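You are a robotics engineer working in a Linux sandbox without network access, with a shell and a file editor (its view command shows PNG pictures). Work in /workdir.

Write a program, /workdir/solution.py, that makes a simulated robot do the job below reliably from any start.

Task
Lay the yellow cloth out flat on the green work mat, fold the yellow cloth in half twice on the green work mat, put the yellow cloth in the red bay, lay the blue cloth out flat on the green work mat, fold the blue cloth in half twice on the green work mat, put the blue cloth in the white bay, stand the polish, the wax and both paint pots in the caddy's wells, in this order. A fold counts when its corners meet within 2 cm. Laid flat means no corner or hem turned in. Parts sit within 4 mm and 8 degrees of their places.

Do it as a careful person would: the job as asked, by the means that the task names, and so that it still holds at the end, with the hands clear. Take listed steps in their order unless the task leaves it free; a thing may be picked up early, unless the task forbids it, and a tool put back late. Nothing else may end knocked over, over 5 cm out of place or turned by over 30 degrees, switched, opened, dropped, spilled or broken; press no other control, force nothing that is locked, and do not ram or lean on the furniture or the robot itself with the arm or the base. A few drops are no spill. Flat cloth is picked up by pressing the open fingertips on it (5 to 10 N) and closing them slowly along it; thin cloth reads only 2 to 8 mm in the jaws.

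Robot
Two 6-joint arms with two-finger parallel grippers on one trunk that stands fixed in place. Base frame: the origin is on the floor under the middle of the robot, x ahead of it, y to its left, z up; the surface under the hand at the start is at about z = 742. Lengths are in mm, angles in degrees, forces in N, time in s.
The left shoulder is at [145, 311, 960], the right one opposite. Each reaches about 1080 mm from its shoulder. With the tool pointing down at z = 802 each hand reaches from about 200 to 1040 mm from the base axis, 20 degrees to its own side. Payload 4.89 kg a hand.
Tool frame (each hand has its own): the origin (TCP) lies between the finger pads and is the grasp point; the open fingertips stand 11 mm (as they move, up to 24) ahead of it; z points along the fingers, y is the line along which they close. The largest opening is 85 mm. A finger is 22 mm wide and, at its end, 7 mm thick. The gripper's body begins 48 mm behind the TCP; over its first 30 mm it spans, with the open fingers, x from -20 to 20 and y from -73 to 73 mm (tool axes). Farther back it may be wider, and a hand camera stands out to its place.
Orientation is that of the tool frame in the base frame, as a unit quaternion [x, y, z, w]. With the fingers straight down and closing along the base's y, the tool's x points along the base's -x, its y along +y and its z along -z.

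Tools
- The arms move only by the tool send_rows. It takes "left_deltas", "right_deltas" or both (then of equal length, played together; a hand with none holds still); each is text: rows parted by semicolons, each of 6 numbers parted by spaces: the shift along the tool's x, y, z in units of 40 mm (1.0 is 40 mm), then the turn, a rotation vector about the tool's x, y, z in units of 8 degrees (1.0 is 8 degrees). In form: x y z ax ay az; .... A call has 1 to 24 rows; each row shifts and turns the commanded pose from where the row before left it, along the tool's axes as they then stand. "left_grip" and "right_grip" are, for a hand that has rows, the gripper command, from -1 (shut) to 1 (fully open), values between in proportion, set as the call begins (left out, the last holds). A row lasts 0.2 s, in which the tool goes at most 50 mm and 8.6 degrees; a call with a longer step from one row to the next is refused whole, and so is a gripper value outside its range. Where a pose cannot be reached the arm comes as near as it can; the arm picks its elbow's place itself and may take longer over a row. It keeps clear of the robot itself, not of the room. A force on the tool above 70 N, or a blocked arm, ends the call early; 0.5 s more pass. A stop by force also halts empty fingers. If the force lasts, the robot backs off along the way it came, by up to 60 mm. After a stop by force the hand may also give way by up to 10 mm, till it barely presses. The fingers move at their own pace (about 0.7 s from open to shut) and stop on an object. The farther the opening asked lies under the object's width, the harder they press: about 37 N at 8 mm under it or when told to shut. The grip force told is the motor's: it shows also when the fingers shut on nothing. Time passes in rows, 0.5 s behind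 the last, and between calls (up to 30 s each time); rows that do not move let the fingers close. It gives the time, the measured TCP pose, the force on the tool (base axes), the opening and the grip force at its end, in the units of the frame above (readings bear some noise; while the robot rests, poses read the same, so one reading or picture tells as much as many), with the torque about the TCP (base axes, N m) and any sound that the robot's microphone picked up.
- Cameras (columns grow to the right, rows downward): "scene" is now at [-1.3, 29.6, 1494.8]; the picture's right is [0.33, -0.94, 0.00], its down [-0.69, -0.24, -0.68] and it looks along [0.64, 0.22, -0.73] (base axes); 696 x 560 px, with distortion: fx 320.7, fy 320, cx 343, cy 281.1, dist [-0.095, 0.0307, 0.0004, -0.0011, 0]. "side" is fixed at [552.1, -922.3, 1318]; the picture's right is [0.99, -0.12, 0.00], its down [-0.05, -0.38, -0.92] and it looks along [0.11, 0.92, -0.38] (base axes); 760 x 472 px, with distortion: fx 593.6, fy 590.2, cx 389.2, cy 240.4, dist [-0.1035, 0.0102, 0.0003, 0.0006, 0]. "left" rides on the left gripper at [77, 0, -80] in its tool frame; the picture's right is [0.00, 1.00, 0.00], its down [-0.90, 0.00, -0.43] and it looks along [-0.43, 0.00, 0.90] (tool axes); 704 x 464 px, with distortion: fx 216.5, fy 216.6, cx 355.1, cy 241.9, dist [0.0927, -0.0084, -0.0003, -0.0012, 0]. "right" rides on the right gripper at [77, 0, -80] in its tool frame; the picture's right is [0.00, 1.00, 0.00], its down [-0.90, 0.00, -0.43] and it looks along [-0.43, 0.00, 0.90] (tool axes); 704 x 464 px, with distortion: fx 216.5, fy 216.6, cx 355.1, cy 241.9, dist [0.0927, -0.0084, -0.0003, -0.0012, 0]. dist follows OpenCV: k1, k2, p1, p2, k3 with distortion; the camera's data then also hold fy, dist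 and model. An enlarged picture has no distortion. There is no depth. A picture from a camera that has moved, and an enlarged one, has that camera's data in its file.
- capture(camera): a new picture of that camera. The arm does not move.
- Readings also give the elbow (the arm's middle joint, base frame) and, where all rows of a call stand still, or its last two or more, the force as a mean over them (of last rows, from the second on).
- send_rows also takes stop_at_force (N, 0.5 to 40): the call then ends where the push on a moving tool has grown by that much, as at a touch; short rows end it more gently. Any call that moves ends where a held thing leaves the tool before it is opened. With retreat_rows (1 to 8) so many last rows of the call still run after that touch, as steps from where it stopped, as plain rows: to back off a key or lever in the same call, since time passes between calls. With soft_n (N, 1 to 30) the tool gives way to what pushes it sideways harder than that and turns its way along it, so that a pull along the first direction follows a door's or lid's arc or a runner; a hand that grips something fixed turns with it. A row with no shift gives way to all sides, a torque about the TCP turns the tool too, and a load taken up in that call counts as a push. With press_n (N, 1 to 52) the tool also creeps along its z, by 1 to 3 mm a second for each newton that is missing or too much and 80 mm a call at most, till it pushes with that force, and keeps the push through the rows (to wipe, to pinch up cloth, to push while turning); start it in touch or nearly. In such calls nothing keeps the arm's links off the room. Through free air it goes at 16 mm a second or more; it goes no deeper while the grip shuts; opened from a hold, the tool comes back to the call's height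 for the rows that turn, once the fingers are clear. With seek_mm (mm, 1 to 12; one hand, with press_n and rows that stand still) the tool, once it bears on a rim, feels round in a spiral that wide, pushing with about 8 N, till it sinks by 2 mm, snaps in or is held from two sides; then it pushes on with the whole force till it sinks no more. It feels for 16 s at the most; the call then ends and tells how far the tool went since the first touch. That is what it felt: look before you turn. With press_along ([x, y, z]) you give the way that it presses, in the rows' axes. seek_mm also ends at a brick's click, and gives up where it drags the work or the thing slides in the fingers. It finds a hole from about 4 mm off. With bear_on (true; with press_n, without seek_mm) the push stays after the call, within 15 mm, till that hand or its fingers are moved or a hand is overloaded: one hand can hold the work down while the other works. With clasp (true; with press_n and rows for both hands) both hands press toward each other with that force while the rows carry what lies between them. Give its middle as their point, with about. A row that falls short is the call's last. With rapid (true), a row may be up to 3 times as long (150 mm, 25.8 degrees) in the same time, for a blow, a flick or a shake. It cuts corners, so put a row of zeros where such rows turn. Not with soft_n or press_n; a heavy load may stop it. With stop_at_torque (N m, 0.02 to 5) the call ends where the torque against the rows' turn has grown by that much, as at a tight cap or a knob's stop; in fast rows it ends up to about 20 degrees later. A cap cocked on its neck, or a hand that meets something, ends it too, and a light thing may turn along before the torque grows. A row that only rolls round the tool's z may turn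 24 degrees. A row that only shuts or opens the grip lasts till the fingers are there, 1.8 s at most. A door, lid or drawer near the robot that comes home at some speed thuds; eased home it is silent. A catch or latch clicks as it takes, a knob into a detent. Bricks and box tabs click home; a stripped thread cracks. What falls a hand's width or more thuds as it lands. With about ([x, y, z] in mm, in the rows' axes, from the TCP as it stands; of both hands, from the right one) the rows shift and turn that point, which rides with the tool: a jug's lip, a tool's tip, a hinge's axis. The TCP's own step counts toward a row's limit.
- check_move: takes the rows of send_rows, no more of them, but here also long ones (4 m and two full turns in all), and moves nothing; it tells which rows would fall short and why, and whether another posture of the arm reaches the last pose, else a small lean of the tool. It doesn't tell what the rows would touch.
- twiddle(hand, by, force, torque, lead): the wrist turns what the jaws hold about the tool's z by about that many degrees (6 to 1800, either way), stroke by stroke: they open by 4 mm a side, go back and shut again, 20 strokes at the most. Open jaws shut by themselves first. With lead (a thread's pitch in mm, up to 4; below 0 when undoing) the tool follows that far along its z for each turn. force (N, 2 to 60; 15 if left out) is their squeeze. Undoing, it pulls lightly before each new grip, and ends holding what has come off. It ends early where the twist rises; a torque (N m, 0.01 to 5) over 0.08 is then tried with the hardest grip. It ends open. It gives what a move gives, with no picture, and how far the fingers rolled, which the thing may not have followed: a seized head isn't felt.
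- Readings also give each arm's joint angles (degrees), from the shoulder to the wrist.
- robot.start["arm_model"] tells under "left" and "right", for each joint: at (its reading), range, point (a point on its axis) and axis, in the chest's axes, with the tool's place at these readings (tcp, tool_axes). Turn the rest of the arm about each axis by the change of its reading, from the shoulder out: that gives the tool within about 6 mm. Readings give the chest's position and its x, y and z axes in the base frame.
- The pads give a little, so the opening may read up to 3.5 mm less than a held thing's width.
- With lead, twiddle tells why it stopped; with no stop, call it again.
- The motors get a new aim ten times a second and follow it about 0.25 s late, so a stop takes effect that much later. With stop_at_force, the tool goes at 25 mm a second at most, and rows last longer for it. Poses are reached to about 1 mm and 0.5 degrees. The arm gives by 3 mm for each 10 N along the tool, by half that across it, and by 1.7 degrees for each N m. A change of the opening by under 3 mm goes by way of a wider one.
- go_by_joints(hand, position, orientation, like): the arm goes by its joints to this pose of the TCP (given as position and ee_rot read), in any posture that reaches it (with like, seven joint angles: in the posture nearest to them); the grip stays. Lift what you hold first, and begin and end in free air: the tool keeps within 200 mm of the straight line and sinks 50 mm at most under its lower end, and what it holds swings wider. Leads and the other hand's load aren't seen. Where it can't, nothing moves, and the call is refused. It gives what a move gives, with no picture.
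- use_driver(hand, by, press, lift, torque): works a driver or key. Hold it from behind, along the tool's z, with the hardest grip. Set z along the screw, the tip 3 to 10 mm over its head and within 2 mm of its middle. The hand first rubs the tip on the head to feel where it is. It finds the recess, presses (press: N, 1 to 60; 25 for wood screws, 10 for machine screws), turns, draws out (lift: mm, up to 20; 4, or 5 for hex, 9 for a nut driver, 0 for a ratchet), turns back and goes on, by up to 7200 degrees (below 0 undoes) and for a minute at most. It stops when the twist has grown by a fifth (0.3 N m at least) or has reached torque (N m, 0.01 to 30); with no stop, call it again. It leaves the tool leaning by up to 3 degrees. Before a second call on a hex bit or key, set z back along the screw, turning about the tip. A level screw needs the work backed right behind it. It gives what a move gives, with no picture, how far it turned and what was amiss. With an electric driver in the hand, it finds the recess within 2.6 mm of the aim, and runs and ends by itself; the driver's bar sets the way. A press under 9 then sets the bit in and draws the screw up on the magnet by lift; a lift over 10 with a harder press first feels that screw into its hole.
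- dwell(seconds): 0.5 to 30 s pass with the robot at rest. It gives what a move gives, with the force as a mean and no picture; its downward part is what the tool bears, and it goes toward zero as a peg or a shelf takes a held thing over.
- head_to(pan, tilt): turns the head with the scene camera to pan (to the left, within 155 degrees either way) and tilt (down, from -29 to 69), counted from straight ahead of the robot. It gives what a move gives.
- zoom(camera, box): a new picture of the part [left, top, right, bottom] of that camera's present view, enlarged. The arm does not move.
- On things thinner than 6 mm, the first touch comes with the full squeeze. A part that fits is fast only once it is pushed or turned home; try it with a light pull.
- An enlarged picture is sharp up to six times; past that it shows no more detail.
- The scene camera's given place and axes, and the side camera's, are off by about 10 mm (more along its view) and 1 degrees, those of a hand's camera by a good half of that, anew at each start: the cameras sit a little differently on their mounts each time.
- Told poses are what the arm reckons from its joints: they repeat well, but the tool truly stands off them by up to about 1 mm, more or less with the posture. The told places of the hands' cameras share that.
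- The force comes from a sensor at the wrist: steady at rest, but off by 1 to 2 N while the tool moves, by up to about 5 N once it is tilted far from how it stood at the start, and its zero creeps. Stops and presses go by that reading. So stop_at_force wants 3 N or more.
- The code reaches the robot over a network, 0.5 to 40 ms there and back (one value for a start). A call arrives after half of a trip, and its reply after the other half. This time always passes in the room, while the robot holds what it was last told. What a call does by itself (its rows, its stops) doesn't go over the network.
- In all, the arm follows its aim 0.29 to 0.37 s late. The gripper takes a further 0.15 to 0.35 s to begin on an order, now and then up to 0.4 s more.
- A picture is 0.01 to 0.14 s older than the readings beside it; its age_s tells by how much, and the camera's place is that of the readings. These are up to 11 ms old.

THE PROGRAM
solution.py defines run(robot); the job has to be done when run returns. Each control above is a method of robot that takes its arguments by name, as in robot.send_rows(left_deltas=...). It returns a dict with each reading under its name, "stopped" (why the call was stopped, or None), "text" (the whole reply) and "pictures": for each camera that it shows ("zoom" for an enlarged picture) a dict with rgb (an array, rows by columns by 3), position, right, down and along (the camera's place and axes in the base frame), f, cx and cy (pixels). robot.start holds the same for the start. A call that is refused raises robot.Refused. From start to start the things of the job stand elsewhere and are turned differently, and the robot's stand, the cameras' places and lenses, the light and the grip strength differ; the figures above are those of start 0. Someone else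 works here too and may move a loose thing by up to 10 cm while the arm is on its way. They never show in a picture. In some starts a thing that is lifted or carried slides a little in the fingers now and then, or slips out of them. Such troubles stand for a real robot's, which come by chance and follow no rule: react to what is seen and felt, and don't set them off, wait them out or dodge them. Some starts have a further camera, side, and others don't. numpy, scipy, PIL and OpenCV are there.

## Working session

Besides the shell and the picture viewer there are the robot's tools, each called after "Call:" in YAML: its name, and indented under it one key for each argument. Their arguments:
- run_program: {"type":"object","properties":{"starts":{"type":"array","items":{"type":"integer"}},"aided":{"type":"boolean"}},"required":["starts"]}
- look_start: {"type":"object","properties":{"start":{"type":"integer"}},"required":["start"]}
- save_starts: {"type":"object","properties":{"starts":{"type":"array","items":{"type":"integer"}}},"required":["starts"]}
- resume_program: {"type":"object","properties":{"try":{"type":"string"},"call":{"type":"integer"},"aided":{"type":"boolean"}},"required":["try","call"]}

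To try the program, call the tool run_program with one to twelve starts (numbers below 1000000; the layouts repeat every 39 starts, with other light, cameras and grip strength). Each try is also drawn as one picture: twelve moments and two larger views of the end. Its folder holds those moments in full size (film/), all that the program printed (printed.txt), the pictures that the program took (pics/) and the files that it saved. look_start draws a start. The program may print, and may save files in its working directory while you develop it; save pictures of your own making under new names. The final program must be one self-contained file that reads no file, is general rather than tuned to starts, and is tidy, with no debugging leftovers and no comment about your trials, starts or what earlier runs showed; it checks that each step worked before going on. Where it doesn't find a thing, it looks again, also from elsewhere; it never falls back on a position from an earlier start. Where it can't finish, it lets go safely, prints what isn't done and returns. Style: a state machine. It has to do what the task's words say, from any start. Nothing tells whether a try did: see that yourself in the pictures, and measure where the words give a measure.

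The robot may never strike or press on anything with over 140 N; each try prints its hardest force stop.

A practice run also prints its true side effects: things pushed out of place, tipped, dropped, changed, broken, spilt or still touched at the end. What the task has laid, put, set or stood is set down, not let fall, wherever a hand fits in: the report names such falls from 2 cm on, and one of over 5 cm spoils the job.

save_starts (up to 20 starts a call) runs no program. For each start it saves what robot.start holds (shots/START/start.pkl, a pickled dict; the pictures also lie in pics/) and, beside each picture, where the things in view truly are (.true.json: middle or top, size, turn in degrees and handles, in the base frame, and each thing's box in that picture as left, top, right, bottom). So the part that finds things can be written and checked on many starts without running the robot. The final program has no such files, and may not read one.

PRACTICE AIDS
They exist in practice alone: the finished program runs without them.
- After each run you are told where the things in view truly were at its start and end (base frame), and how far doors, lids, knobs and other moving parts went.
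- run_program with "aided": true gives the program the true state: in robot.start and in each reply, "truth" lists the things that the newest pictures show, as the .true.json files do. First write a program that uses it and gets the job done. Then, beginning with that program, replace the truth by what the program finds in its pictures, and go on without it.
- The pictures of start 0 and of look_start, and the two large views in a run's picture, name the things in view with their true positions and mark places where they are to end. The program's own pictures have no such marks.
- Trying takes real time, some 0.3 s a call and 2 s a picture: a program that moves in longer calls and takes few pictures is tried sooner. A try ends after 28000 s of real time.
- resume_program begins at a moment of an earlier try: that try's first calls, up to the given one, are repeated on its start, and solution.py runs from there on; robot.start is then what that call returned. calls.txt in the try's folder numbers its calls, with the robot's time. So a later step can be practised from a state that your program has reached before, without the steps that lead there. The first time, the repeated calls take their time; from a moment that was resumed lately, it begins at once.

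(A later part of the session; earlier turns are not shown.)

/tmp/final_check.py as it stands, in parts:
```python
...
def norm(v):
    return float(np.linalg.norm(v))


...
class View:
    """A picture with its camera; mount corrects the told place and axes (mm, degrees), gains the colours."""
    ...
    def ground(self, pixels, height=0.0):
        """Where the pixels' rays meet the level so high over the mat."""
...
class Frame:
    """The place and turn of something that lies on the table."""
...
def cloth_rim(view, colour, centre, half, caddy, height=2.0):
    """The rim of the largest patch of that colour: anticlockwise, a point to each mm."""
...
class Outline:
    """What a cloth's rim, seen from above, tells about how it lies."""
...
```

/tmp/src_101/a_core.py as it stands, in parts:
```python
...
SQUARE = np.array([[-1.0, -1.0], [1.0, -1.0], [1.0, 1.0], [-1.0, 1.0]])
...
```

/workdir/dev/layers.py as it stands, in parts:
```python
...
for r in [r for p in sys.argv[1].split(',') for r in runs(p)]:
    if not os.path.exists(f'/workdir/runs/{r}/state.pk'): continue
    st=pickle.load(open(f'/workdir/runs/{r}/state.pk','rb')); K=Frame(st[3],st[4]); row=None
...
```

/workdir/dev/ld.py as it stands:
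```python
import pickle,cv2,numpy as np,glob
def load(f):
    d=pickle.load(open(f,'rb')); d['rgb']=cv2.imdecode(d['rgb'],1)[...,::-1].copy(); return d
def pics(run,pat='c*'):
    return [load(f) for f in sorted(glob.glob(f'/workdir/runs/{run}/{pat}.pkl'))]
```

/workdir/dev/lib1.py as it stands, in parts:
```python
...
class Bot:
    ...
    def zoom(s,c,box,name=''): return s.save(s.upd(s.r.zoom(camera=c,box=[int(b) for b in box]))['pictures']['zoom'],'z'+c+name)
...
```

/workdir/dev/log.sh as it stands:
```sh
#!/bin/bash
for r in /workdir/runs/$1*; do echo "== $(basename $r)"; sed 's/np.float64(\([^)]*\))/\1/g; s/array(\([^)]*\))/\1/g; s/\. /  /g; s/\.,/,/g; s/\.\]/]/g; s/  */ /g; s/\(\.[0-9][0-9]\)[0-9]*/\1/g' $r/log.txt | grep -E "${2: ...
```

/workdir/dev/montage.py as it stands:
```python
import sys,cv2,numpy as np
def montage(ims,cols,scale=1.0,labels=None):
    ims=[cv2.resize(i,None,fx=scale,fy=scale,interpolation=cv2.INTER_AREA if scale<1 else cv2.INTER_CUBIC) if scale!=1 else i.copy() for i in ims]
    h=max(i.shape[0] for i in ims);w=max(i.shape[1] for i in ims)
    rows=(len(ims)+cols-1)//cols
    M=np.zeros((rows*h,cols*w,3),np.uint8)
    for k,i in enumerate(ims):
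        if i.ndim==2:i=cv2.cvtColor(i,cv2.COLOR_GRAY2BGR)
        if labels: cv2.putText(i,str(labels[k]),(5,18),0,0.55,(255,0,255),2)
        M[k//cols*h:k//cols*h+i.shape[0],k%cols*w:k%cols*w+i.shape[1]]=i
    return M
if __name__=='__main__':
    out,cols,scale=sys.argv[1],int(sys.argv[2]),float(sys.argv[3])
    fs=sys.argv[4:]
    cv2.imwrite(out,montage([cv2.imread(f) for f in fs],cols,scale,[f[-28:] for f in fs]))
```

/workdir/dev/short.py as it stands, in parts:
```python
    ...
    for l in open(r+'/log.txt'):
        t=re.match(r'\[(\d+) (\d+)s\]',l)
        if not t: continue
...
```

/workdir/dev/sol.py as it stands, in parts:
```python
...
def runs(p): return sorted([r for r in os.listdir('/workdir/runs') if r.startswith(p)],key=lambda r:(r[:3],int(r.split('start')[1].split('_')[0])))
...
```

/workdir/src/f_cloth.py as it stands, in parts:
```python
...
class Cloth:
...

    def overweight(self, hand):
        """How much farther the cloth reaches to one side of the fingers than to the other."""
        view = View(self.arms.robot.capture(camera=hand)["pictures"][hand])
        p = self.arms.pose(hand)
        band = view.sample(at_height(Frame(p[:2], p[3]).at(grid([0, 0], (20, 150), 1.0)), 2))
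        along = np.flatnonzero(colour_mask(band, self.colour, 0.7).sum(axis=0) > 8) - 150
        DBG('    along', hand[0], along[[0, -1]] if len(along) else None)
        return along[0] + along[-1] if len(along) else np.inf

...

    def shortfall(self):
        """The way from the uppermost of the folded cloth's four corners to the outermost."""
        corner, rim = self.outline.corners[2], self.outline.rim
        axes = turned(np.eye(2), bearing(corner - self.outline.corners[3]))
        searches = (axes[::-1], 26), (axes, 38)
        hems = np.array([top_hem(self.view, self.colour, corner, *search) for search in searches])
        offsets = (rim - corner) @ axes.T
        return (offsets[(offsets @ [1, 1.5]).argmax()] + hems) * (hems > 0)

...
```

View /tmp/m.png

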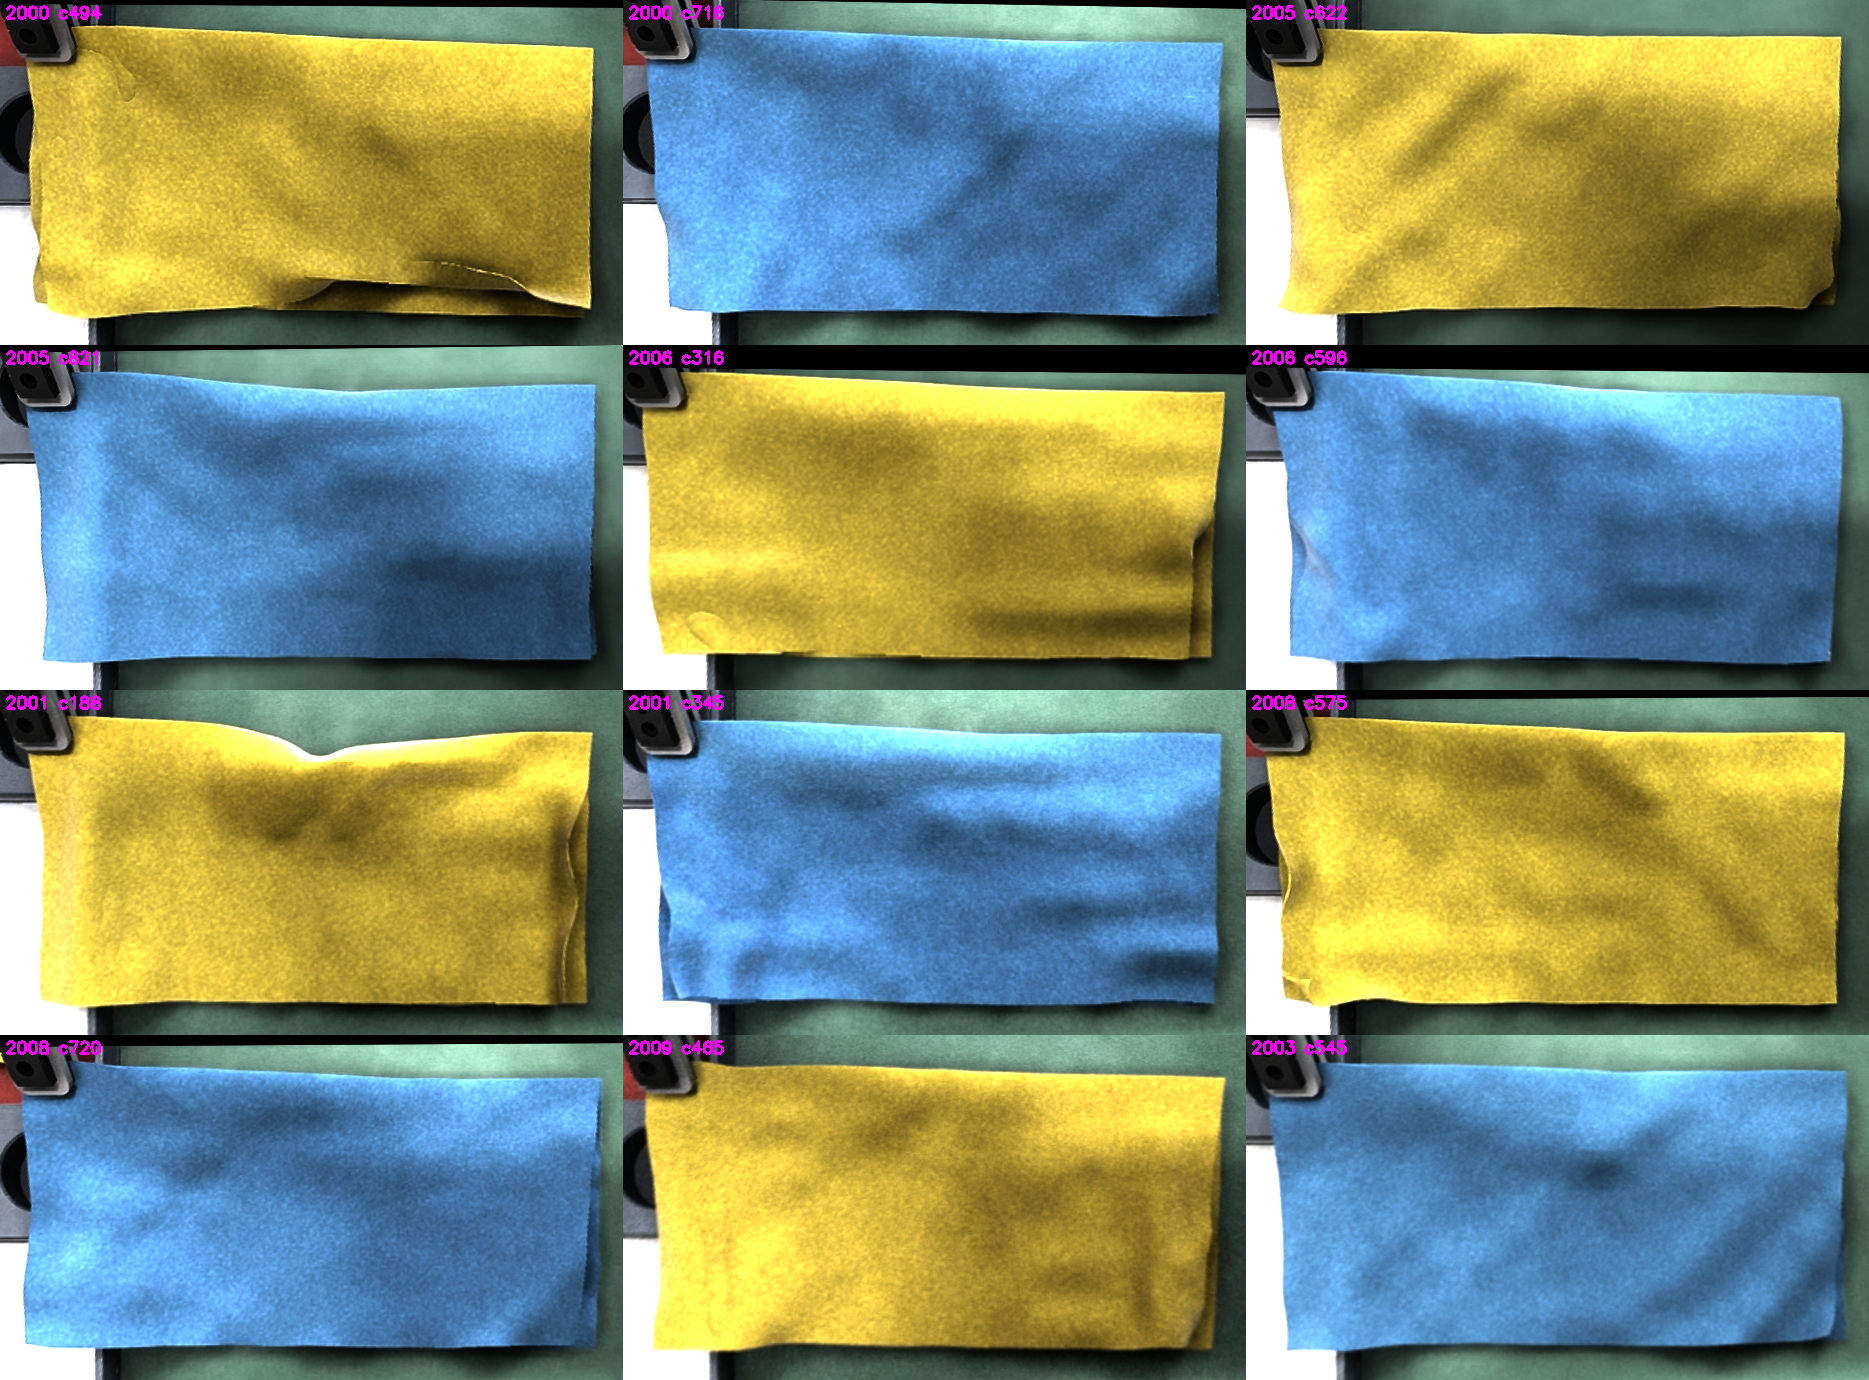

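```bash
cd /workdir; cat > /tmp/ev.py <<'EOF'
exec(open('/workdir/dev/sol.py').read())
import re
def T(r,c):
    d=pickle.load(open(f'/workdir/runs/{r}/c{c:04d}_zoom.pkl','rb')); col='blue' if 'blue' in d['tag'] else 'yellow'; t=d['truth'].get(col+' cloth')
    return None if not t else np.array(t['own_corners'])-[0,0,742]
R=[]
for r in [r for p in '080,086,093,101'.split(',') for r in runs(p)]:
    cur=None
    for l in open(f'/workdir/runs/{r}/log.txt'):
        m=re.match(r'\[(\d+) ',l)
        if not m: continue
        c=int(m[1])
        try:
            if 'inspect > fold_once' in l: F=T(r,c); cf=c
            elif ' strip ' in l: cur=dict(r=r,F=F,cf=cf,S=T(r,c),cs=c); R.append(cur)
            elif 'check_square >' in l and cur and 'M' not in cur: cur['M']=T(r,c); cur['cm']=c
            elif 'check_bay >' in l and cur and 'B' not in cur: cur['B']=T(r,c); cur['cb']=c
        except FileNotFoundError: pass
f=lambda a:' '.join(f'{v:3.0f}' for v in a)
for e in R:
    F=e['F']; o=[((F[:,:2]-F[:,:2].mean(0))@s).argmax() for s in SQUARE]; e['o']=o  # RB RT LT LB
    F=F[o]; S=e['S'][o]; sk=norm(F[3,:2]-F[1,:2])-norm(F[2,:2]-F[0,:2])
    s=f"{e['r'][:3]} {e['r'][9:]:>4} {e['cs']:3} sk{sk:4.0f} z{f(F[:,2])} |L{f(S[2]-S[3])} R{f(S[1]-S[0])}"
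    for k in 'MB':
        if k in e and e[k] is not None: P=e[k][o]; s+=f" |{k} x{f(P[:3,0]-P[3,0])} y{f(P[:3,1]-P[3,1])} z{f(P[:,2])} ={np.linalg.norm(P[:,None]-P,axis=-1).max():3.0f}"
    print(s)
pickle.dump(R,open('/tmp/ev.pk','wb'))
EOF
python3 /tmp/ev.py
```

```text
080    4 196 sk  13 z  2   1  11   1 |L  2 -13  14 R  2  -8   8 |M x 11   9   3 y  3  16 -11 z  6   2   2   1 = 28
080    4 353 sk  -5 z  4   4   4   3 |L  1   3   2 R  3   2  13 |M x  1   0   2 y  4  10   4 z 18   5   3   1 = 17 |B x  3   0   1 y -5   2   1 z 21  10   7   5 = 17
080    4 476 sk  -3 z  1   6   1   3 |L  7  -8   1 R-24 -15   4 |M x 12 -12   5 y-11   8  -9 z  1   1   1   1 = 31
080    9 290 sk  11 z  1   1  11   3 |L -1  -7  12 R  0  -5   2 |M x  8   0   3 y  6  18  -5 z  9   9   4   1 = 24
080    9 450 sk  -6 z  1   1   1  13 |L 26   8   0 R  2  -7   5 |M x 21  17  24 y 10  22  11 z  5   3   1   0 = 28 |B x  9   4  10 y -6   4   0 z  9   9   5   5 = 12
080   11 236 sk  -2 z  1   1  14  19 |L -4  -2  17 R  6  -1   1 |M x  2   3   2 y  8  12   0 z  6   3   5   1 = 13 |B x  1  -1   3 y -1   6  -1 z 12   9  10   5 =  8
080   11 369 sk  -4 z  1   3   1   1 |L  9  -1   0 R -1  -1   3 |M x  7   4   7 y 11  14  -2 z  1   1   1   1 = 16 |B x  6   2   4 y -1   2  -1 z  7   6   6   5 =  6
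080   14 206 sk   1 z  2   1   1  18 |L 25   5   3 R 19  -8   4 |M x 26  27  21 y 21  34   9 z  9   4   1   1 = 44
080   26 339 sk  -1 z  3  10  13   1 |L  0 -10  14 R -5   7  18
080   27 158 sk  11 z  1   1   1   1 |L  6  -6   0 R  5 -14   4 |M x  5   5   7 y -4  14  -9 z  2   1   1   1 = 23 |B x -1  -8   4 y -4  14  -6 z  9  19   5   5 = 27
080   27 306 sk  -5 z  1   1   1   1 |L 10  -7  -2 R -7  -4   2 |M x  7   1   6 y  0   9 -11 z  2   5   2   1 = 21
080   27 447 sk   8 z  1   1   4   1 |L 12  -5   4 R  2  -2  -1 |M x -3  -2   4 y 13  18  -4 z 10  11   7   5 = 23 |B x -1  -7   3 y  3  13  -2 z 13  15   9   8 = 19
080   33 175 sk -21 z  1   6   4  12 |L 16   7   2 R -9   6   3 |M x 11   0  20 y 17  14   9 z  9   1   3   0 = 22 |B x  3 -14   7 y -6  -2  -3 z 16   8   9   5 = 21
080   35 159 sk -13 z  1   1   1   1 |L  7   5   3 R -1   4   0 |M x  9   9   4 y 15  14   6 z  7   6   1   1 = 18 |B x  7   6   3 y  0   1   2 z 13  12   6   5 = 11
080   35 312 sk  16 z  1   6  12   1 |L -4 -12  12 R  2   1   8 |M x  8   8   0 y  3  12  -7 z  2   1   2   1 = 21 |B x  6   3   0 y -3  14  -5 z  6   5   6   5 = 19
080   37 163 sk  -7 z  9   1   1   3 |L  4  10   0 R 31  -4  13 |M x -8  -5   6 y  7  26   8 z  9   1   1   1 = 26
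080   37 262 sk  13 z  3   4   8   1 |L  9 -14   8 R  0 -15   6 |M x  9   5   4 y  4  18 -15 z  5   2   1   1 = 33
086   39 283 sk  -3 z  1   1   5   1 |L -5   2   6 R  4   2   8 |M x  1  -2  -4 y  8   6   3 z 10   6   6   1 = 12 |B x -3  -2  -4 y  0  -2   0 z 14  11  11   5 =  9
086   42 146 sk  11 z  2   1   3   1 |L  0  -8   4 R  3  -4   2 |M x  0  -1  -1 y -3   6  -7 z  5   3   2   1 = 13 |B x  6  -3  -1 y-18   3  -5 z  9   7   6   5 = 23
086   42 266 sk  17 z  1   2  13   1 |L  0 -12  15 R  0  -7   2 |M x  6   3   3 y -2   9  -9 z  3   2   1   1 = 18 |B x 13   1   3 y-22   2  -8 z  8   9   5   5 = 27
086   43 141 sk  12 z  2   2  13   1 |L-23  -7  14 R  4   4   3 |M x -3  -5 -16 y -2   1  -2 z  9   7   6   1 = 17 |B x  5  -9 -14 y-15  -2  -3 z 12  24  21  24 = 24
086   48 156 sk -11 z  2   3   1   7 |L 21   3   0 R  5   4   6 |M x 16  12  20 y -5   2   0 z  5   5   1   1 = 20 |B x 17   3  15 y-29   1   1 z  7  11   5   5 = 34
086   51 142 sk  -2 z  8   1   1  11 |L  2   0   0 R  6  -2   6 |M x -1   6   2 y  1   5   0 z 12   2   2   1 = 13 |B x -1   4   1 y -2   2  -1 z 15   6   5   5 = 11
086   51 264 sk  -7 z  1   3   1   1 |L -5   7   1 R  2   4   9 |M x  0   0  -4 y  1   0   6 z  9   5   1   1 = 10 |B x  2   1  -1 y -2  -1   3 z 10   7   5   5 =  8
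086   55 200 sk   3 z  1   1   1   1 |L  2  -6   2 R  3   0   4 |M x -1  -5   3 y  3   6  -5 z  4   2   2   1 = 14 |B x -4  -6   2 y  3   4  -2 z  8   5   6   5 = 10
086   59 175 sk  22 z  1   7  16   7 |L-32   1  15 R  6   6   6 |M x  7  12 -27 y -3  -4   6 z  5   3   7   1 = 40
086   65 165 sk   4 z  1   1   5   1 |L -2   1   4 R  4  -3   2 |M x -2  -2  -2 y -8  -1   0 z  4   3   2   1 =  9 |B x  1  -6  -3 y-22  -1   0 z  7   8   6   5 = 22
086   65 321 sk  23 z  1   1  12   1 |L -4 -14  11 R -3 -12  -9 |M x  1  -9  -1 y-13  -1 -10 z  7  17   7   2 = 19 |B x  9 -10   4 y-15 -12  -7 z 12  29  22  29 = 26
086   67 204 sk -13 z  1   1   7   2 |L  2   8  11 R  1   2  19 |M x  6   4   1 y -4   0   5 z 10   9  12   1 = 12 |B x 25   1  -1 y-34   1   4 z  7  14  15   5 = 47
086   67 305 sk   4 z  1   1   1   8 |L  2  -6   5 R  3  -6   1 |M x -2  -3   1 y -6   1  -5 z  8   6   4   1 =  9 |B x -4  -5   0 y -1   3   0 z 10   8   6   5 =  7
086   73 228 sk   8 z  4   8  17   1 |L-10 -12  18 R  2   8  16 |M x  3  -1  -8 y -5  -4  -9 z 22  16  11   1 = 22 |B x -1  -3  -2 y -2  -1  -5 z 20  17  15   5 = 15
086   76 157 sk -12 z  4   5   3   1 |L  1   5   6 R  3  14  12 |M x  0  -2   0 y  2  -3   5 z  4   3   2   1 =  8 |B x  4   0   1 y -2  -2   3 z  9   7   6   5 =  7
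086   76 278 sk  -6 z  2   1   1   1 |L  2  -5   0 R  1   1   7 |M x  1   0   3 y -2  -2  -3 z  7   2   1   1 =  6 |B x  5  -6   1 y-29  -2  -1 z 12   7   5   5 = 30
093 1002 454 sk -17 z  5   1   1   1 |L  2  -2   1 R-27   8   9 |M x  2 -23   2 y-18 -13  -3 z 21  12   7   8 = 27
093 1004 157 sk  12 z  1   3   1   1 |L  2  -6   4 R  3  -7   1 |M x  4   6   2 y -4   7  -7 z  5   7   1   1 = 16 |B x  7   7   2 y-14   9   0 z  9  11   6   5 = 23
093 1004 356 sk -10 z  6   1   1  12 |L  9  27   1 R 18   7  17 |M x -7  11  10 y 15  25  27 z 19   9   1   0 = 29
093 1008 208 sk  -2 z  8   5   9   2 |L -3   2   7 R  3   8  13 |M x -2  -2  -3 y -1   3   3 z 16   5   5   1 = 15 |B x -3   0  -1 y -4   2   1 z 18   8   7   5 = 14
093 1008 348 sk  13 z  6   1   2   1 |L -1  -6   3 R  6  -4   7 |M x -1   0  -1 y-11  -3  -6 z  8   3   2   1 = 13 |B x 14   0  -1 y-25   1  -1 z  8   9   8   5 = 30
093 1012 177 sk -10 z  1   1   1   1 |L -9  13   0 R -3  10   2 |M x  2  -2  -8 y  8   6  14 z  7   5   1   1 = 16 |B x -2  -5 -11 y  4   5  11 z 11  11   8   5 = 16
093 1013 192 sk  16 z  5   1   5   1 |L  0  -9   6 R  3  -8   9 |M x  5   4   0 y-13  -1  -8 z 12   8   6   1 = 18 |B x  9   3   1 y-22  -3  -8 z 14  10   9   5 = 25
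093 1013 324 sk  12 z  4   1   2   3 |L  0  -6   2 R  1  -7   4 |M x  4   2   0 y-12   0  -6 z  5   4   2   1 = 13 |B x  1  -1   0 y-22  -1  -4 z  9   8   6   5 = 22
093 1014 140 sk -20 z  1   1   1   8 |L 11  23   1 R  1   8  15 |M x 12  12  12 y 23  22  21 z  7   4   1   0 = 27 |B x  8   8   5 y  1   3   3 z  9   6   6   4 =  9
093 1014 378 sk -13 z  5   3   1  10 |L  3  12   8 R  4   6   7 |M x  3   1   2 y  1   4   7 z  8   6   5   1 =  8 |B x -5  -7   1 y  0   3   5 z 11  10   9   4 = 10
093 1018 241 sk  -5 z  4   1   1  11 |L 11  16   1 R  4   3   8 |M x 17  17  14 y  8  11  13 z 15   8   2   0 = 24 |B x  7   6   3 y -4   1   2 z 18  13   7   4 = 16
093 1018 375 sk  13 z  2   4   4   2 |L -2  -5   4 R  2  -8   5 |M x -1   0  -1 y-10   1  -5 z  9   4   4   1 = 13 |B x  7   1   0 y-26   2  -3 z 10   8   7   5 = 29
093 1023 309 sk -20 z  1   1   7   7 |L  0   9  10 R  4  15   4 |M x  1   0  -1 y -2  -7   9 z 10   8  10   0 = 16 |B x  2  -1  -1 y-10 -10   7 z 11  10  15   4 = 18
093 1023 446 sk -15 z  2   1   9  13 |L 11  20  13 R  3  11  12 |M x 20  18  10 y 12  11  22 z 10   7  10   0 = 26
093 1026 373 sk -23 z  3   1   1   9 |L 16  11   3 R  1   5   6 |M x 20  21  12 y  3   2   7 z 13   9   7   7 = 21 |B x 15  12   5 y -5   2   3 z  9   8   7   6 = 16
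093 1034 278 sk   7 z  1   1   5   1 |L-12  -2   1 R  3  -1   2 |M x  2   5 -10 y -9  -3   0 z  5   4   6   3 = 15 |B x  2   6  -7 y-18  -4   0 z  7   7   9   7 = 20
093 1034 407 sk -10 z  8   9   2   1 |L  1  10   3 R  6   7  19 |M x -1   2   0 y  0   3  10 z  9   2   2   1 = 12 |B x  4   5   2 y -7   0   5 z 13   5   6   5 = 14
093 1038 187 sk   2 z  1   5   3   1 |L  1   0   5 R  2   4  16 |M x  1   2   1 y  1   3   0 z  4   3   2   1 =  4 |B x  3   2   1 y -4   2   1 z  8   7   6   5 =  6
093 1038 340 sk  12 z  5   3   3   1 |L -4  -4   4 R  5  -6   6 |M x -6  -7  -4 y -8  -2  -3 z  9   5   4   1 = 13 |B x -9 -11  -3 y-17  -6  -3 z 14   8   8   5 = 21
101 1001 148 sk   9 z  1   1   7   1 |L-25   9   7 R  6   5  12
101 1001 250 sk  -4 z 10   1   1   1 |L -2   3   1 R  0   8   4 |M x  4   2  -3 y -2  -2   3 z 19  14   2   1 = 19 |B x  6   4   0 y -1   1   3 z 19  14   6   5 = 15
101 1001 473 sk  -4 z  3   1   2   1 |L  1   2   1 R  1   3   3 |M x  1  -2   1 y  0   3   2 z  8   6   2   1 =  7 |B x -4  -5   0 y -1   6   4 z 12  11   7   5 = 10
101 1003 151 sk  11 z  1   1   6   1 |L-28   5   6 R  5   8   8
101 1003 224 sk  -8 z  1   1   4   1 |L -4   5   2 R -5   8   5 |M x  4   1  -4 y -1  -5   4 z 12   8   5   4 = 12 |B x  7   2  -2 y  3   5   7 z 11   8   6   5 = 11
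101 1003 393 sk  -5 z  2   1   1   5 |L -1   2   1 R  1   5  15 |M x  3   2   0 y -1   2   2 z  9   5   2   1 =  9 |B x  2   1   0 y  2   4   3 z 11   7   6   5 =  7
101 1005 145 sk  -7 z  6   1   4   1 |L  1   3   5 R  3   6  18 |M x -2  -1   2 y -8  -2   2 z 17  11   6   1 = 18 |B x -4  -7  -1 y -4   8   7 z 21  14  10   5 = 17
101 1005 341 sk  11 z  1   1  12   1 |L -3  -8  13 R  0  -6   5 |M x  6   5  -2 y-16  -5  -6 z 12  10   9   1 = 20
101 1006 142 sk  18 z  5   1   6   1 |L-29   1   5 R  6   7   7
101 1006 228 sk  -1 z  1   5   2   3 |L  3   4   3 R  3   2  12 |M x  5   6   2 y -7  -3   3 z  7   2   3   1 = 11 |B x 11   4   0 y-11   2   5 z  8   6   6   5 = 20
101 1009 343 sk   9 z  3   1   1   1 |L -8  -3  -1 R  4   3   3 |M x  4   6  -8 y-11  -8  -1 z 10   4   4   5 = 17 |B x 14  14  -6 y-22 -10   3 z 12   8   8   8 = 32
101 1010 131 sk   9 z  4   1   1   1 |L -2  -9   1 R  4  -2   5 |M x  1   3  -1 y -5   0  -9 z  8   3   2   1 = 10 |B x  7   2   0 y-13   4  -5 z 11   7   6   5 = 18
101 1010 304 sk  -6 z  4   1   1   3 |L -1   1   1 R -1   0   4 |M x  4   2  -1 y -3  -3   1 z  7   5   1   1 =  9 |B x  3   0  -1 y  1   5   7 z 11   9   5   5 =  9
101 1010 442 sk  26 z 10   1   9   1 |L-26  -1  10 R  8   2   9
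101 1015 169 sk  -3 z  1   3   6   1 |L -2   3   6 R  2   8   4 |M x  4   4  -1 y  1   0   3 z  4   3   3   1 =  6 |B x  0   0  -1 y  7   5   6 z  7   6   6   5 =  7
101 1015 387 sk   4 z  1   4   9   1 |L  0  -4  11 R -1   0   3 |M x  6   3   1 y -2   0  -2 z 10   9   8   2 = 10 |B x  5   3   1 y  3   5   3 z 12  10   9   5 =  9
101 1017 302 sk  13 z  3   4   1   1 |L -4  -6   1 R  3  -2   9 |M x  5   4  -3 y-10  -2  -3 z 14   8   1   1 = 17 |B x  6   6   2 y -3   2   1 z 13   5   5   5 = 10
101 1021 207 sk   7 z  6   1   6   1 |L -5  -1   8 R -2  -5   1 |M x  3  -3  -5 y -1   7   0 z  9   7   7   2 = 10
101 1021 326 sk  -3 z  1   1   7   1 |L -2   3   5 R  3   1   2 |M x  1  -3  -1 y -3   0   2 z  8   8   8   5 =  5 |B x -3  -2  -1 y  1   7   6 z 10   9   9   8 =  7
101 1021 454 sk   6 z  1   1   7   1 |L -3  -2   8 R  4  -2   3 |M x -3  -7  -2 y -1   3  -1 z  9   8   8   4 =  9
101 1025 151 sk   7 z  1   1   1   1 |L -2  -2   1 R 16  -2  -2 |M x-15   1  -2 y  1   4   0 z  8   6   2   1 = 17 |B x-14  -1  -2 y  6   4   2 z 10   8   6   5 = 16
101 1025 306 sk  -5 z  1   2   1   1 |L -1   5   3 R  2   5   6 |M x  0   1  -1 y  1   1   3 z  6   5   6   4 =  4 |B x  2   0  -1 y  2   7   6 z  9  10   9   7 =  8
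101 1025 425 sk  -2 z  3   1   1   1 |L -2   4   1 R  2   3   6 |M x -1  -3  -2 y  4   7   4 z  9   7   5   5 =  8 |B x  1  -2  -1 y  7  11   6 z 11   9   8   7 = 11
101 1035 224 sk   8 z  1   1   2   1 |L-25  10   0 R  6   8   0
101 1035 306 sk   1 z  1   1   1   1 |L -1  -2   0 R -3  -1   1 |M x -3  -7  -3 y -2   0  -1 z 13  13   5   3 = 12 |B x -5  -6  -2 y  2   3   1 z 12  11   8   5 =  9
101 1035 437 sk  17 z  1   1  12   3 |L-28   5  13 R  6   6   1
```

```bash
cd /workdir; cat > /tmp/ev2.py <<'EOF'
exec(open('/workdir/dev/sol.py').read())
import re
from multiprocessing import Pool
def one(r):
    st=pickle.load(open(f'/workdir/runs/{r}/state.pk','rb')); K=Frame(st[3],st[4]); out=[r[9:]]
    for l in open(f'/workdir/runs/{r}/log.txt'):
        m=re.match(r'\[(\d+) (\d+)s',l)
        if not m: continue
        c=int(m[1]); l=' '.join(l.split())
        if re.search('inspect > (fold_once|stretch|to_home|to_brink) (1.0|0.9[7-9])',l):
            d=load(f'/workdir/runs/{r}/c{c:04d}_zoom.pkl'); col=d['tag'].split()[1]; v=View(d,st[0]); o=Outline(cloth_rim(v,col,v.ground(v.size/2),300,K)); k=o.corners
            out.append(f"{l.split('> ')[1][:4]}{c}:{norm(k[3]-k[1])-norm(k[2]-k[0]):.0f}")
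        elif ' tip ' in l: out.append('tip'+l.split('tip ')[1].split()[0])
        elif 'overweight' in l: out.append('ow'+l.split('] [')[1][:-1].strip().replace(' ',','))
        elif 'shortfall' in l: out.append('sf'+','.join(str(round(float(x))) for x in l.split('shortfall [')[1][:-1].split()))
        elif 'inspect > spread' in l and out[-1]!='\n    ': out.append('\n    ')
    return ' '.join(out)
with Pool(8) as p: print('\n'.join(p.map(one,runs('102'))))
EOF
python3 /tmp/ev2.py; dev/log.sh 102_start2004 'inspect|tug|shut|SETB' 200 40;  dev/log.sh 102 'SETBACK.*stopped|TEXT.*(70|above|block)|SHORT' 260 12
```

```text
2000 
     stre138:-17 stre149:-12 fold158:-2 tip2 ow-4,4 sf16,6 
     to_b284:17 
     stre370:12 fold381:-1 tip2 ow-11,2 
     stre427:-7 stre436:12 fold447:0 tip16 stre463:-7 fold472:-3 tip2 ow-3,4 sf5,3 sf0,2 
     to_b613:-8 stre654:44 to_b664:-3 to_h683:-4 fold692:-4 tip4 ow5,4 sf-8,8 sf1,0
2001 
     fold132:-7 tip12 to_h149:1 stre158:6 fold166:4 tip3 ow-2,0 sf1,2 sf3,16 
     fold321:-6 tip1 ow0,0 sf7,1 sf0,2
2002 
     to_h170:-4 fold194:-9 tip4 ow-6,4 sf14,9 sf0,-2 
     fold329:-8 tip5 ow0,3 sf3,2 sf23,2 
     fold471:4 tip2 ow-1,2 sf24,10 
     stre695:-13 fold705:4 tip5 ow1,3 sf24,2 
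     fold810:15 tip4 ow-3,3 sf19,17 
    
2003 
     fold118:-2 tip4 ow-2,1 sf20,8 
     stre226:14 fold236:6 tip6 to_h265:-18 
     fold302:-9 tip2 ow-1,2 sf0,2 sf2,1 
     to_b432:22 to_b482:-2 to_h509:-4 fold520:-3 tip3 ow4,3 sf1,10 sf-2,0
2004
2005 
     stre134:-17 fold144:-5 tip0 ow0,0 sf16,15 
     to_b261:-12 to_b272:-10 
     to_b389:4 
     to_b547:-8 to_h578:-0 stre588:3 fold598:10 tip2 ow1,2 sf0,11 sf0,16 
     to_b758:-14 to_b768:10 to_h790:16 fold798:17 tip0 ow-3,2 sf-1,15
2006 
     fold132:17 tip3 ow-3,-1 sf21,13 
     stre241:6 
     stre282:5 fold292:6 tip2 ow0,2 sf9,1 sf0,4 
     fold416:15 tip2 ow-1,3 sf0,14 sf0,22 
     to_b541:2 to_h561:-8 fold572:-10 tip2 ow2,3 sf10,3 sf3,1
2007 
     fold228:-8 tip0 ow-3,0 sf22,-2 
     fold340:2 tip2 ow2,11 stre370:13 fold378:9 tip3 ow-2,15 
     fold423:5 tip1 ow-2,2 sf2,7 sf25,11 
     to_b569:-9 
     fold608:-1 tip17 stre644:-3 fold654:-3 tip0 ow3,-2 sf1,1 
     to_b785:-15 to_h806:-7 stre816:-14 fold826:-2 tip8 stre842:8 stre852:5 fold862:11
2008 
     fold119:-12 tip7 stre135:14 fold144:-0 tip5 to_h157:-3 fold166:-3 tip3 ow4,-1 sf3,5 sf18,1 
     stre281:17 fold291:5 tip3 ow-2,0 sf0,15 
     fold410:1 tip3 ow3,-1 sf19,9 
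     fold551:4 tip2 ow4,4 sf6,1 sf0,2 
     fold696:15 tip4 ow3,6 sf2,13 sf-8,12
2009 
     fold128:-13 tip2 ow-4,-3 sf3,0 sf25,0 
     fold260:9 tip1 ow-13,2 stre294:25 fold304:18 tip2 ow2,-1 sf2,-1 
     to_b382:-24 fold439:15 tip3 ow-1,0 sf1,8 sf-3,3 
     fold633:-3 tip2 ow-2,-3 sf8,0 sf1,0
2010 
     fold179:-3 tip16 fold195:-2 tip3 ow2,1 sf-2,4 sf-2,0 
     stre300:9 stre311:2 stre322:3 fold333:3 tip1 ow1,-4 sf1,8 sf0,-2 
     fold455:-11 tip2 ow3,-1 sf9,-2 
     fold601:3 tip2 ow-2,3 sf-2,10 sf0,5
2011 
     fold129:15 tip3 ow-14,2 stre162:17 fold174:14 tip3 ow-1,3 sf18,12 
     fold309:6 tip3 ow2,2 
     fold364:2 tip4 ow-42,3 stre397:8 fold408:2 tip3 ow-39,3 
     fold453:8 tip3 ow1,1 sf2,16 
     fold623:8 tip4 ow23,5 stre656:6 fold666:8 tip3 ow-2,3 sf-1,3 sf0,8 
     fold799:-16 tip4 ow1,1 sf24,1 
     fold919:2 tip8
== 102_start2004
[59 90s] Y inspect > trail 0.31 T
[66 108s] shut ('l', 261, 0, 1.0, 8.18, 1.9)
[74 132s] Y inspect > make_room 0.32 T
[83 148s] shut ('l', 535, 12, 1.4, 6.86, 1.9)
[91 167s] Y inspect > make_room 0.52 T
[99 185s] shut ('l', 454, -8, 1.4, 5.44, 3.0)
[105 201s] Y inspect > make_room 0.41 T
[113 217s] shut ('l', 475, 0, 1.9, 7.29, 8.0)
[119 233s] Y inspect > make_room 0.15 T
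[125 246s] shut ('l', 503, 8, 6.8, 5.62, 8.4)
[131 262s] Y inspect > make_room 0.16 T
[137 273s] shut ('l', 536, 0, 2.8, 10.14, 1.9)
[143 289s] Y inspect > make_room 0.14 T
[152 304s] shut ('l', 500, 0, 5.5, 8.89, 7.6)
[158 320s] Y inspect > make_room 0.15 T
[170 340s] shut ('l', 471, 8, 7.1, 9.54, 9.1)
[176 356s] Y inspect > make_room 0.19 T
[182 371s] shut ('l', 462, 16, 5.1, 9.22, 5.3)
== 102_start2000
== 102_start2001
== 102_start2002
[247 466s] SHORT left [608.7 197 0.4 -95.5 37 0 ] [ 2.8 0.9 7.3 -0.3 0.3 0.4]
== 102_start2003
[207 385s] SHORT left [693.7 519.5 -4.9 -83 0 0 ] [ 0.3 0.9 7.1 -0 0 0.2]
== 102_start2004
== 102_start2005
[291 591s] SHORT right [505.6 92.5 -2.8 60 0 0 ] [ 0.6 6.5 3.8 -0.4 1.2 0.4]
== 102_start2006
== 102_start2007
[18 31s] SETBACK clear_mat stopped in row 8 (left hand): the held thing left the tool; the commanded pose is now the ([763, 485, 33, 0, -0, 0], 23.1) ([ 400, -400, 200, 60, -0, 0], 85.3)
[638 1327s] TEXT ['stopped in row 4 (left hand): the force on the tool passed its limit at 70 N (the readings are from after the stop); the commanded pose is now the measured one']
[638 1327s] SETBACK stretch stopped in row 4 (left hand): the force on the tool passed its limit at 70 N (the readings ([414, 478, 2, -90, 0, 0], 0.0) ([420, 269, 1, 90, 0, -0], 0.0)
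[749 1565s] TEXT ['stopped in row 1 (left hand): the force on the tool passed its limit at 70 N (the readings are from after the stop); the commanded pose is now the measured one']
[749 1565s] SETBACK spread stopped in row 1 (left hand): the force on the tool passed its limit at 70 N (the readings ([512, 467, 2, -84, -0, -0], 1.7) ([470, 259, 2, 85, 0, 0], 2.3)
== 102_start2008
[477 982s] SHORT right [620.2 171.4 -3.8 115.9 0 0 ] [ 0 1.9 8 0 0.3 -0.6]
== 102_start2009
[493 916s] SHORT left [615.9 201.5 2.5 -93.3 37 0 ] [ 3.1 3.2 5.4 -0.1 0.1 0.3]
[740 1407s] SETBACK stow stopped in row 11 (left hand): the held thing left the tool; the commanded pose is now the ([690, 179, 30, 0, -0, 0], 15.2) ([ 429, -225, 201, 50, -0, 0], 84.6)
== 102_start2010
[386 762s] SHORT left [717.1 198 2.7 -93.9 37 0 ] [ 4 2.6 6.3 -0.2 -0.1 0.3]
[387 764s] SHORT left [722.3 218.5 58 -94.1 36.9 0.3] [-2.1 -1.4 -6.6 0 0 0 ]
== 102_start2011
[236 450s] SETBACK spread stopped in row 3 (left hand): the held thing left the tool; the commanded pose is now the ([ 678, 394, 18, -109, 0, -0], 0.0) ([654, 170, 19, 61, 0, -0], 1.9)
[327 626s] SETBACK fold_once stopped in row 6 (right hand): the held thing left the tool; the commanded pose is now the ([632, 393, 61, -89, 0, 0], 1.9) ([637, 158, 60, -89, -0, -0], 0.0)
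[718 1363s] SHORT left [668.3 219.4 57.3 -94.5 37.1 0.4] [-2.5 -2.4 -7.1 0.3 0.2 -0.4]
```

```bash
cd /workdir; nproc; python3 - <<'EOF'
import os,glob,pickle,time
for r in ['102_start2002','102_start2011','102_start2005']:
    fs=sorted(glob.glob(f'/workdir/runs/{r}/c*zoom.pkl')); out=[]
    for f in fs[::max(1,len(fs)//12)]+fs[-1:]:
        out.append((round(pickle.load(open(f,'rb'))['readings']['time_s']),time.strftime('%H:%M',time.gmtime(os.path.getmtime(f)))))
    print(r,out)
for r in sorted(glob.glob('/workdir/runs/102*')): print(r[-4:],time.strftime('%H:%M',time.gmtime(os.path.getmtime(r+'/calls.txt'))),open(r+'/calls.txt').read().split('\n')[-2])
EOF
HALF=240 python3 dev/story.py 6 0.6 102_start2004:0-122; awk '($1>=633 && $1<=638) || ($1>=744 && $1<=749)' runs/102_start2007/trace.txt | tr -s ' ' | cut -c1-170
```

```text
2
102_start2002 [(20, '06:18'), (70, '06:19'), (165, '06:27'), (350, '06:40'), (460, '06:45'), (524, '06:48'), (643, '06:55'), (737, '07:01'), (880, '07:13'), (1008, '07:19'), (1190, '07:30'), (1356, '07:40'), (1484, '07:45'), (1641, '07:52'), (1772, '07:59'), (1772, '07:59')]
102_start2011 [(22, '06:16'), (69, '06:17'), (162, '06:24'), (290, '06:34'), (427, '06:42'), (601, '06:49'), (733, '06:56'), (859, '07:03'), (1004, '07:13'), (1194, '07:24'), (1311, '07:30'), (1382, '07:37'), (1517, '07:43'), (1655, '07:49'), (1790, '07:57')]
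102_start2005 [(20, '06:18'), (72, '06:19'), (194, '06:28'), (339, '06:38'), (520, '06:46'), (624, '06:51'), (814, '07:02'), (951, '07:11'), (1116, '07:18'), (1270, '07:25'), (1383, '07:33'), (1532, '07:42'), (1681, '07:48'), (1818, '07:54'), (1831, '07:55')]
2000 00:00 816 1630.6 s send_rows
2001 00:00 457 913.6 s send_rows
2002 00:00 883 1821.0 s send_rows
2003 00:00 652 1256.1 s send_rows
2004 00:00 189 389.4 s send_rows
2005 00:00 855 1843.1 s send_rows
2006 00:00 698 1417.6 s send_rows
2007 00:00 862 1803.3 s zoom
2008 00:00 818 1652.8 s send_rows
2009 00:00 824 1525.9 s send_rows
2010 00:00 822 1595.0 s send_rows
2011 00:00 934 1823.1 s send_rows
10
633 1317.7 l 13 [164.4 -29. 290. ] {'left_grip': -1.0, 'right_grip': -1.0} -> [414.2 471.3 38.8] F [0.1, -0.8, 0.7] m - w 0.0 
633 1317.7 r 13 [-358.4 154.9 160. ] {'left_grip': -1.0, 'right_grip': -1.0} -> [419.5 274.8 39. ] F [0.1, 0.8, 0.3] m - w 0.0 
634 1319.6 l 6 [ 0. 0. 29.] {} -> [415. 471.7 10. ] F [-0.4, -0.7, 0.9] m 0.82 w 0.0 
634 1319.6 r 6 [ 0. 0. 29.] {} -> [419.8 275.2 9.3] F [-0.2, 0.4, 0.2] m 0.25 w 0.0 
635 1321.5 l 6 [0. 0. 9.] {'stop_at_force': 8} -> [414.9 471.6 1.1] F [0.5, -0.5, 1.3] m 1.8 w 0.0 
635 1321.5 r 6 [0. 0. 9.] {'stop_at_force': 8} -> [419.7 275.1 1.5] F [0.0, 0.5, 2.6] m 2.14 w 0.0 
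636 1323.0 l 4 [0. 0. 0.4] {} -> [414.9 471.6 1.1] F [0.2, -0.5, 1.7] m 1.61 w 0.0 
636 1323.0 r 4 [0. 0. 0.5] {} -> [419.7 275.1 1.5] F [0.5, 0.2, 3.5] m 3.27 w 0.0 
637 1325.5 l 4 [0. 0. 0.5] {} -> [414.5 471.3 1.1] F [0.4, -1.0, 1.7] m 5.38 w 0.0 
638 1326.8 l 9 [ 13.4 -0.3 -30. ] {} -> [414.5 477.7 1.5] F [-1.6, -1.4, 0.6] m - w 0.0 stopped in row 4 (left hand): the force on the tool passed i
638 1326.8 r 9 [ 13.4 -0.3 -30. ] {} -> [420.1 268.6 1.2] F [0.2, 0.3, 3.6] m - w 0.0 stopped in row 4 (left hand): the force on the tool passed i
744 1552.9 l 4 [0. 0. 1.1] {} -> [512.5 467.8 1.5] F [0.3, -0.7, 0.9] m 1.14 w 29.6 
744 1552.9 r 4 [0. 0. 1.6] {} -> [469.5 258.9 1. ] F [-0.1, 0.4, 2.9] m 2.21 w 30.0 
745 1554.4 l 4 [0. 0. 1.1] {} -> [512.5 468. 0.7] F [0.3, -0.7, 1.7] m 1.7 w 29.6 
745 1554.4 r 4 [0. 0. 1.] {} -> [469.5 259. 1. ] F [-0.5, 0.1, 4.6] m 4.56 w 30.0 
746 1555.9 l 4 [0. 0. 1.] {} -> [512.6 468. 0.6] F [0.3, -0.6, 3.8] m 5.22 w 29.6 
746 1555.9 r 4 [0. 0. 0.3] {} -> [469.5 259. 1. ] F [-0.4, 0.4, 4.3] m 4.52 w 30.0 
747 1557.4 r 4 [0. 0. 0.4] {} -> [469.5 259. 1. ] F [0.1, -0.3, 4.9] m 5.02 w 30.0 
748 1564.1 l 1 [0. 0. 0.] {'left_grip': -1.0, 'right_grip': -1.0} -> [512.5 467.2 1.3] F [1.1, -0.2, 3.0] m 8.82 w 1.7 
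748 1564.1 r 1 [0. 0. 0.] {'left_grip': -1.0, 'right_grip': -1.0} -> [470.1 259.3 1.7] F [1.2, 1.2, 6.0] m 6.03 w 2.3 
749 1564.7 l 16 [ 17.6 -83.4 -281.2] {} -> [511.9 467. 1.9] F [-2.0, -2.0, 0.9] m - w 1.7 stopped in row 1 (left hand): the force on the tool passed i
749 1564.7 r 16 [ -9.7 42.5 -281.3] {} -> [469.8 259.1 2. ] F [0.4, 1.1, 0.4] m - w 2.3 stopped in row 1 (left hand): the force on the tool passed i
```

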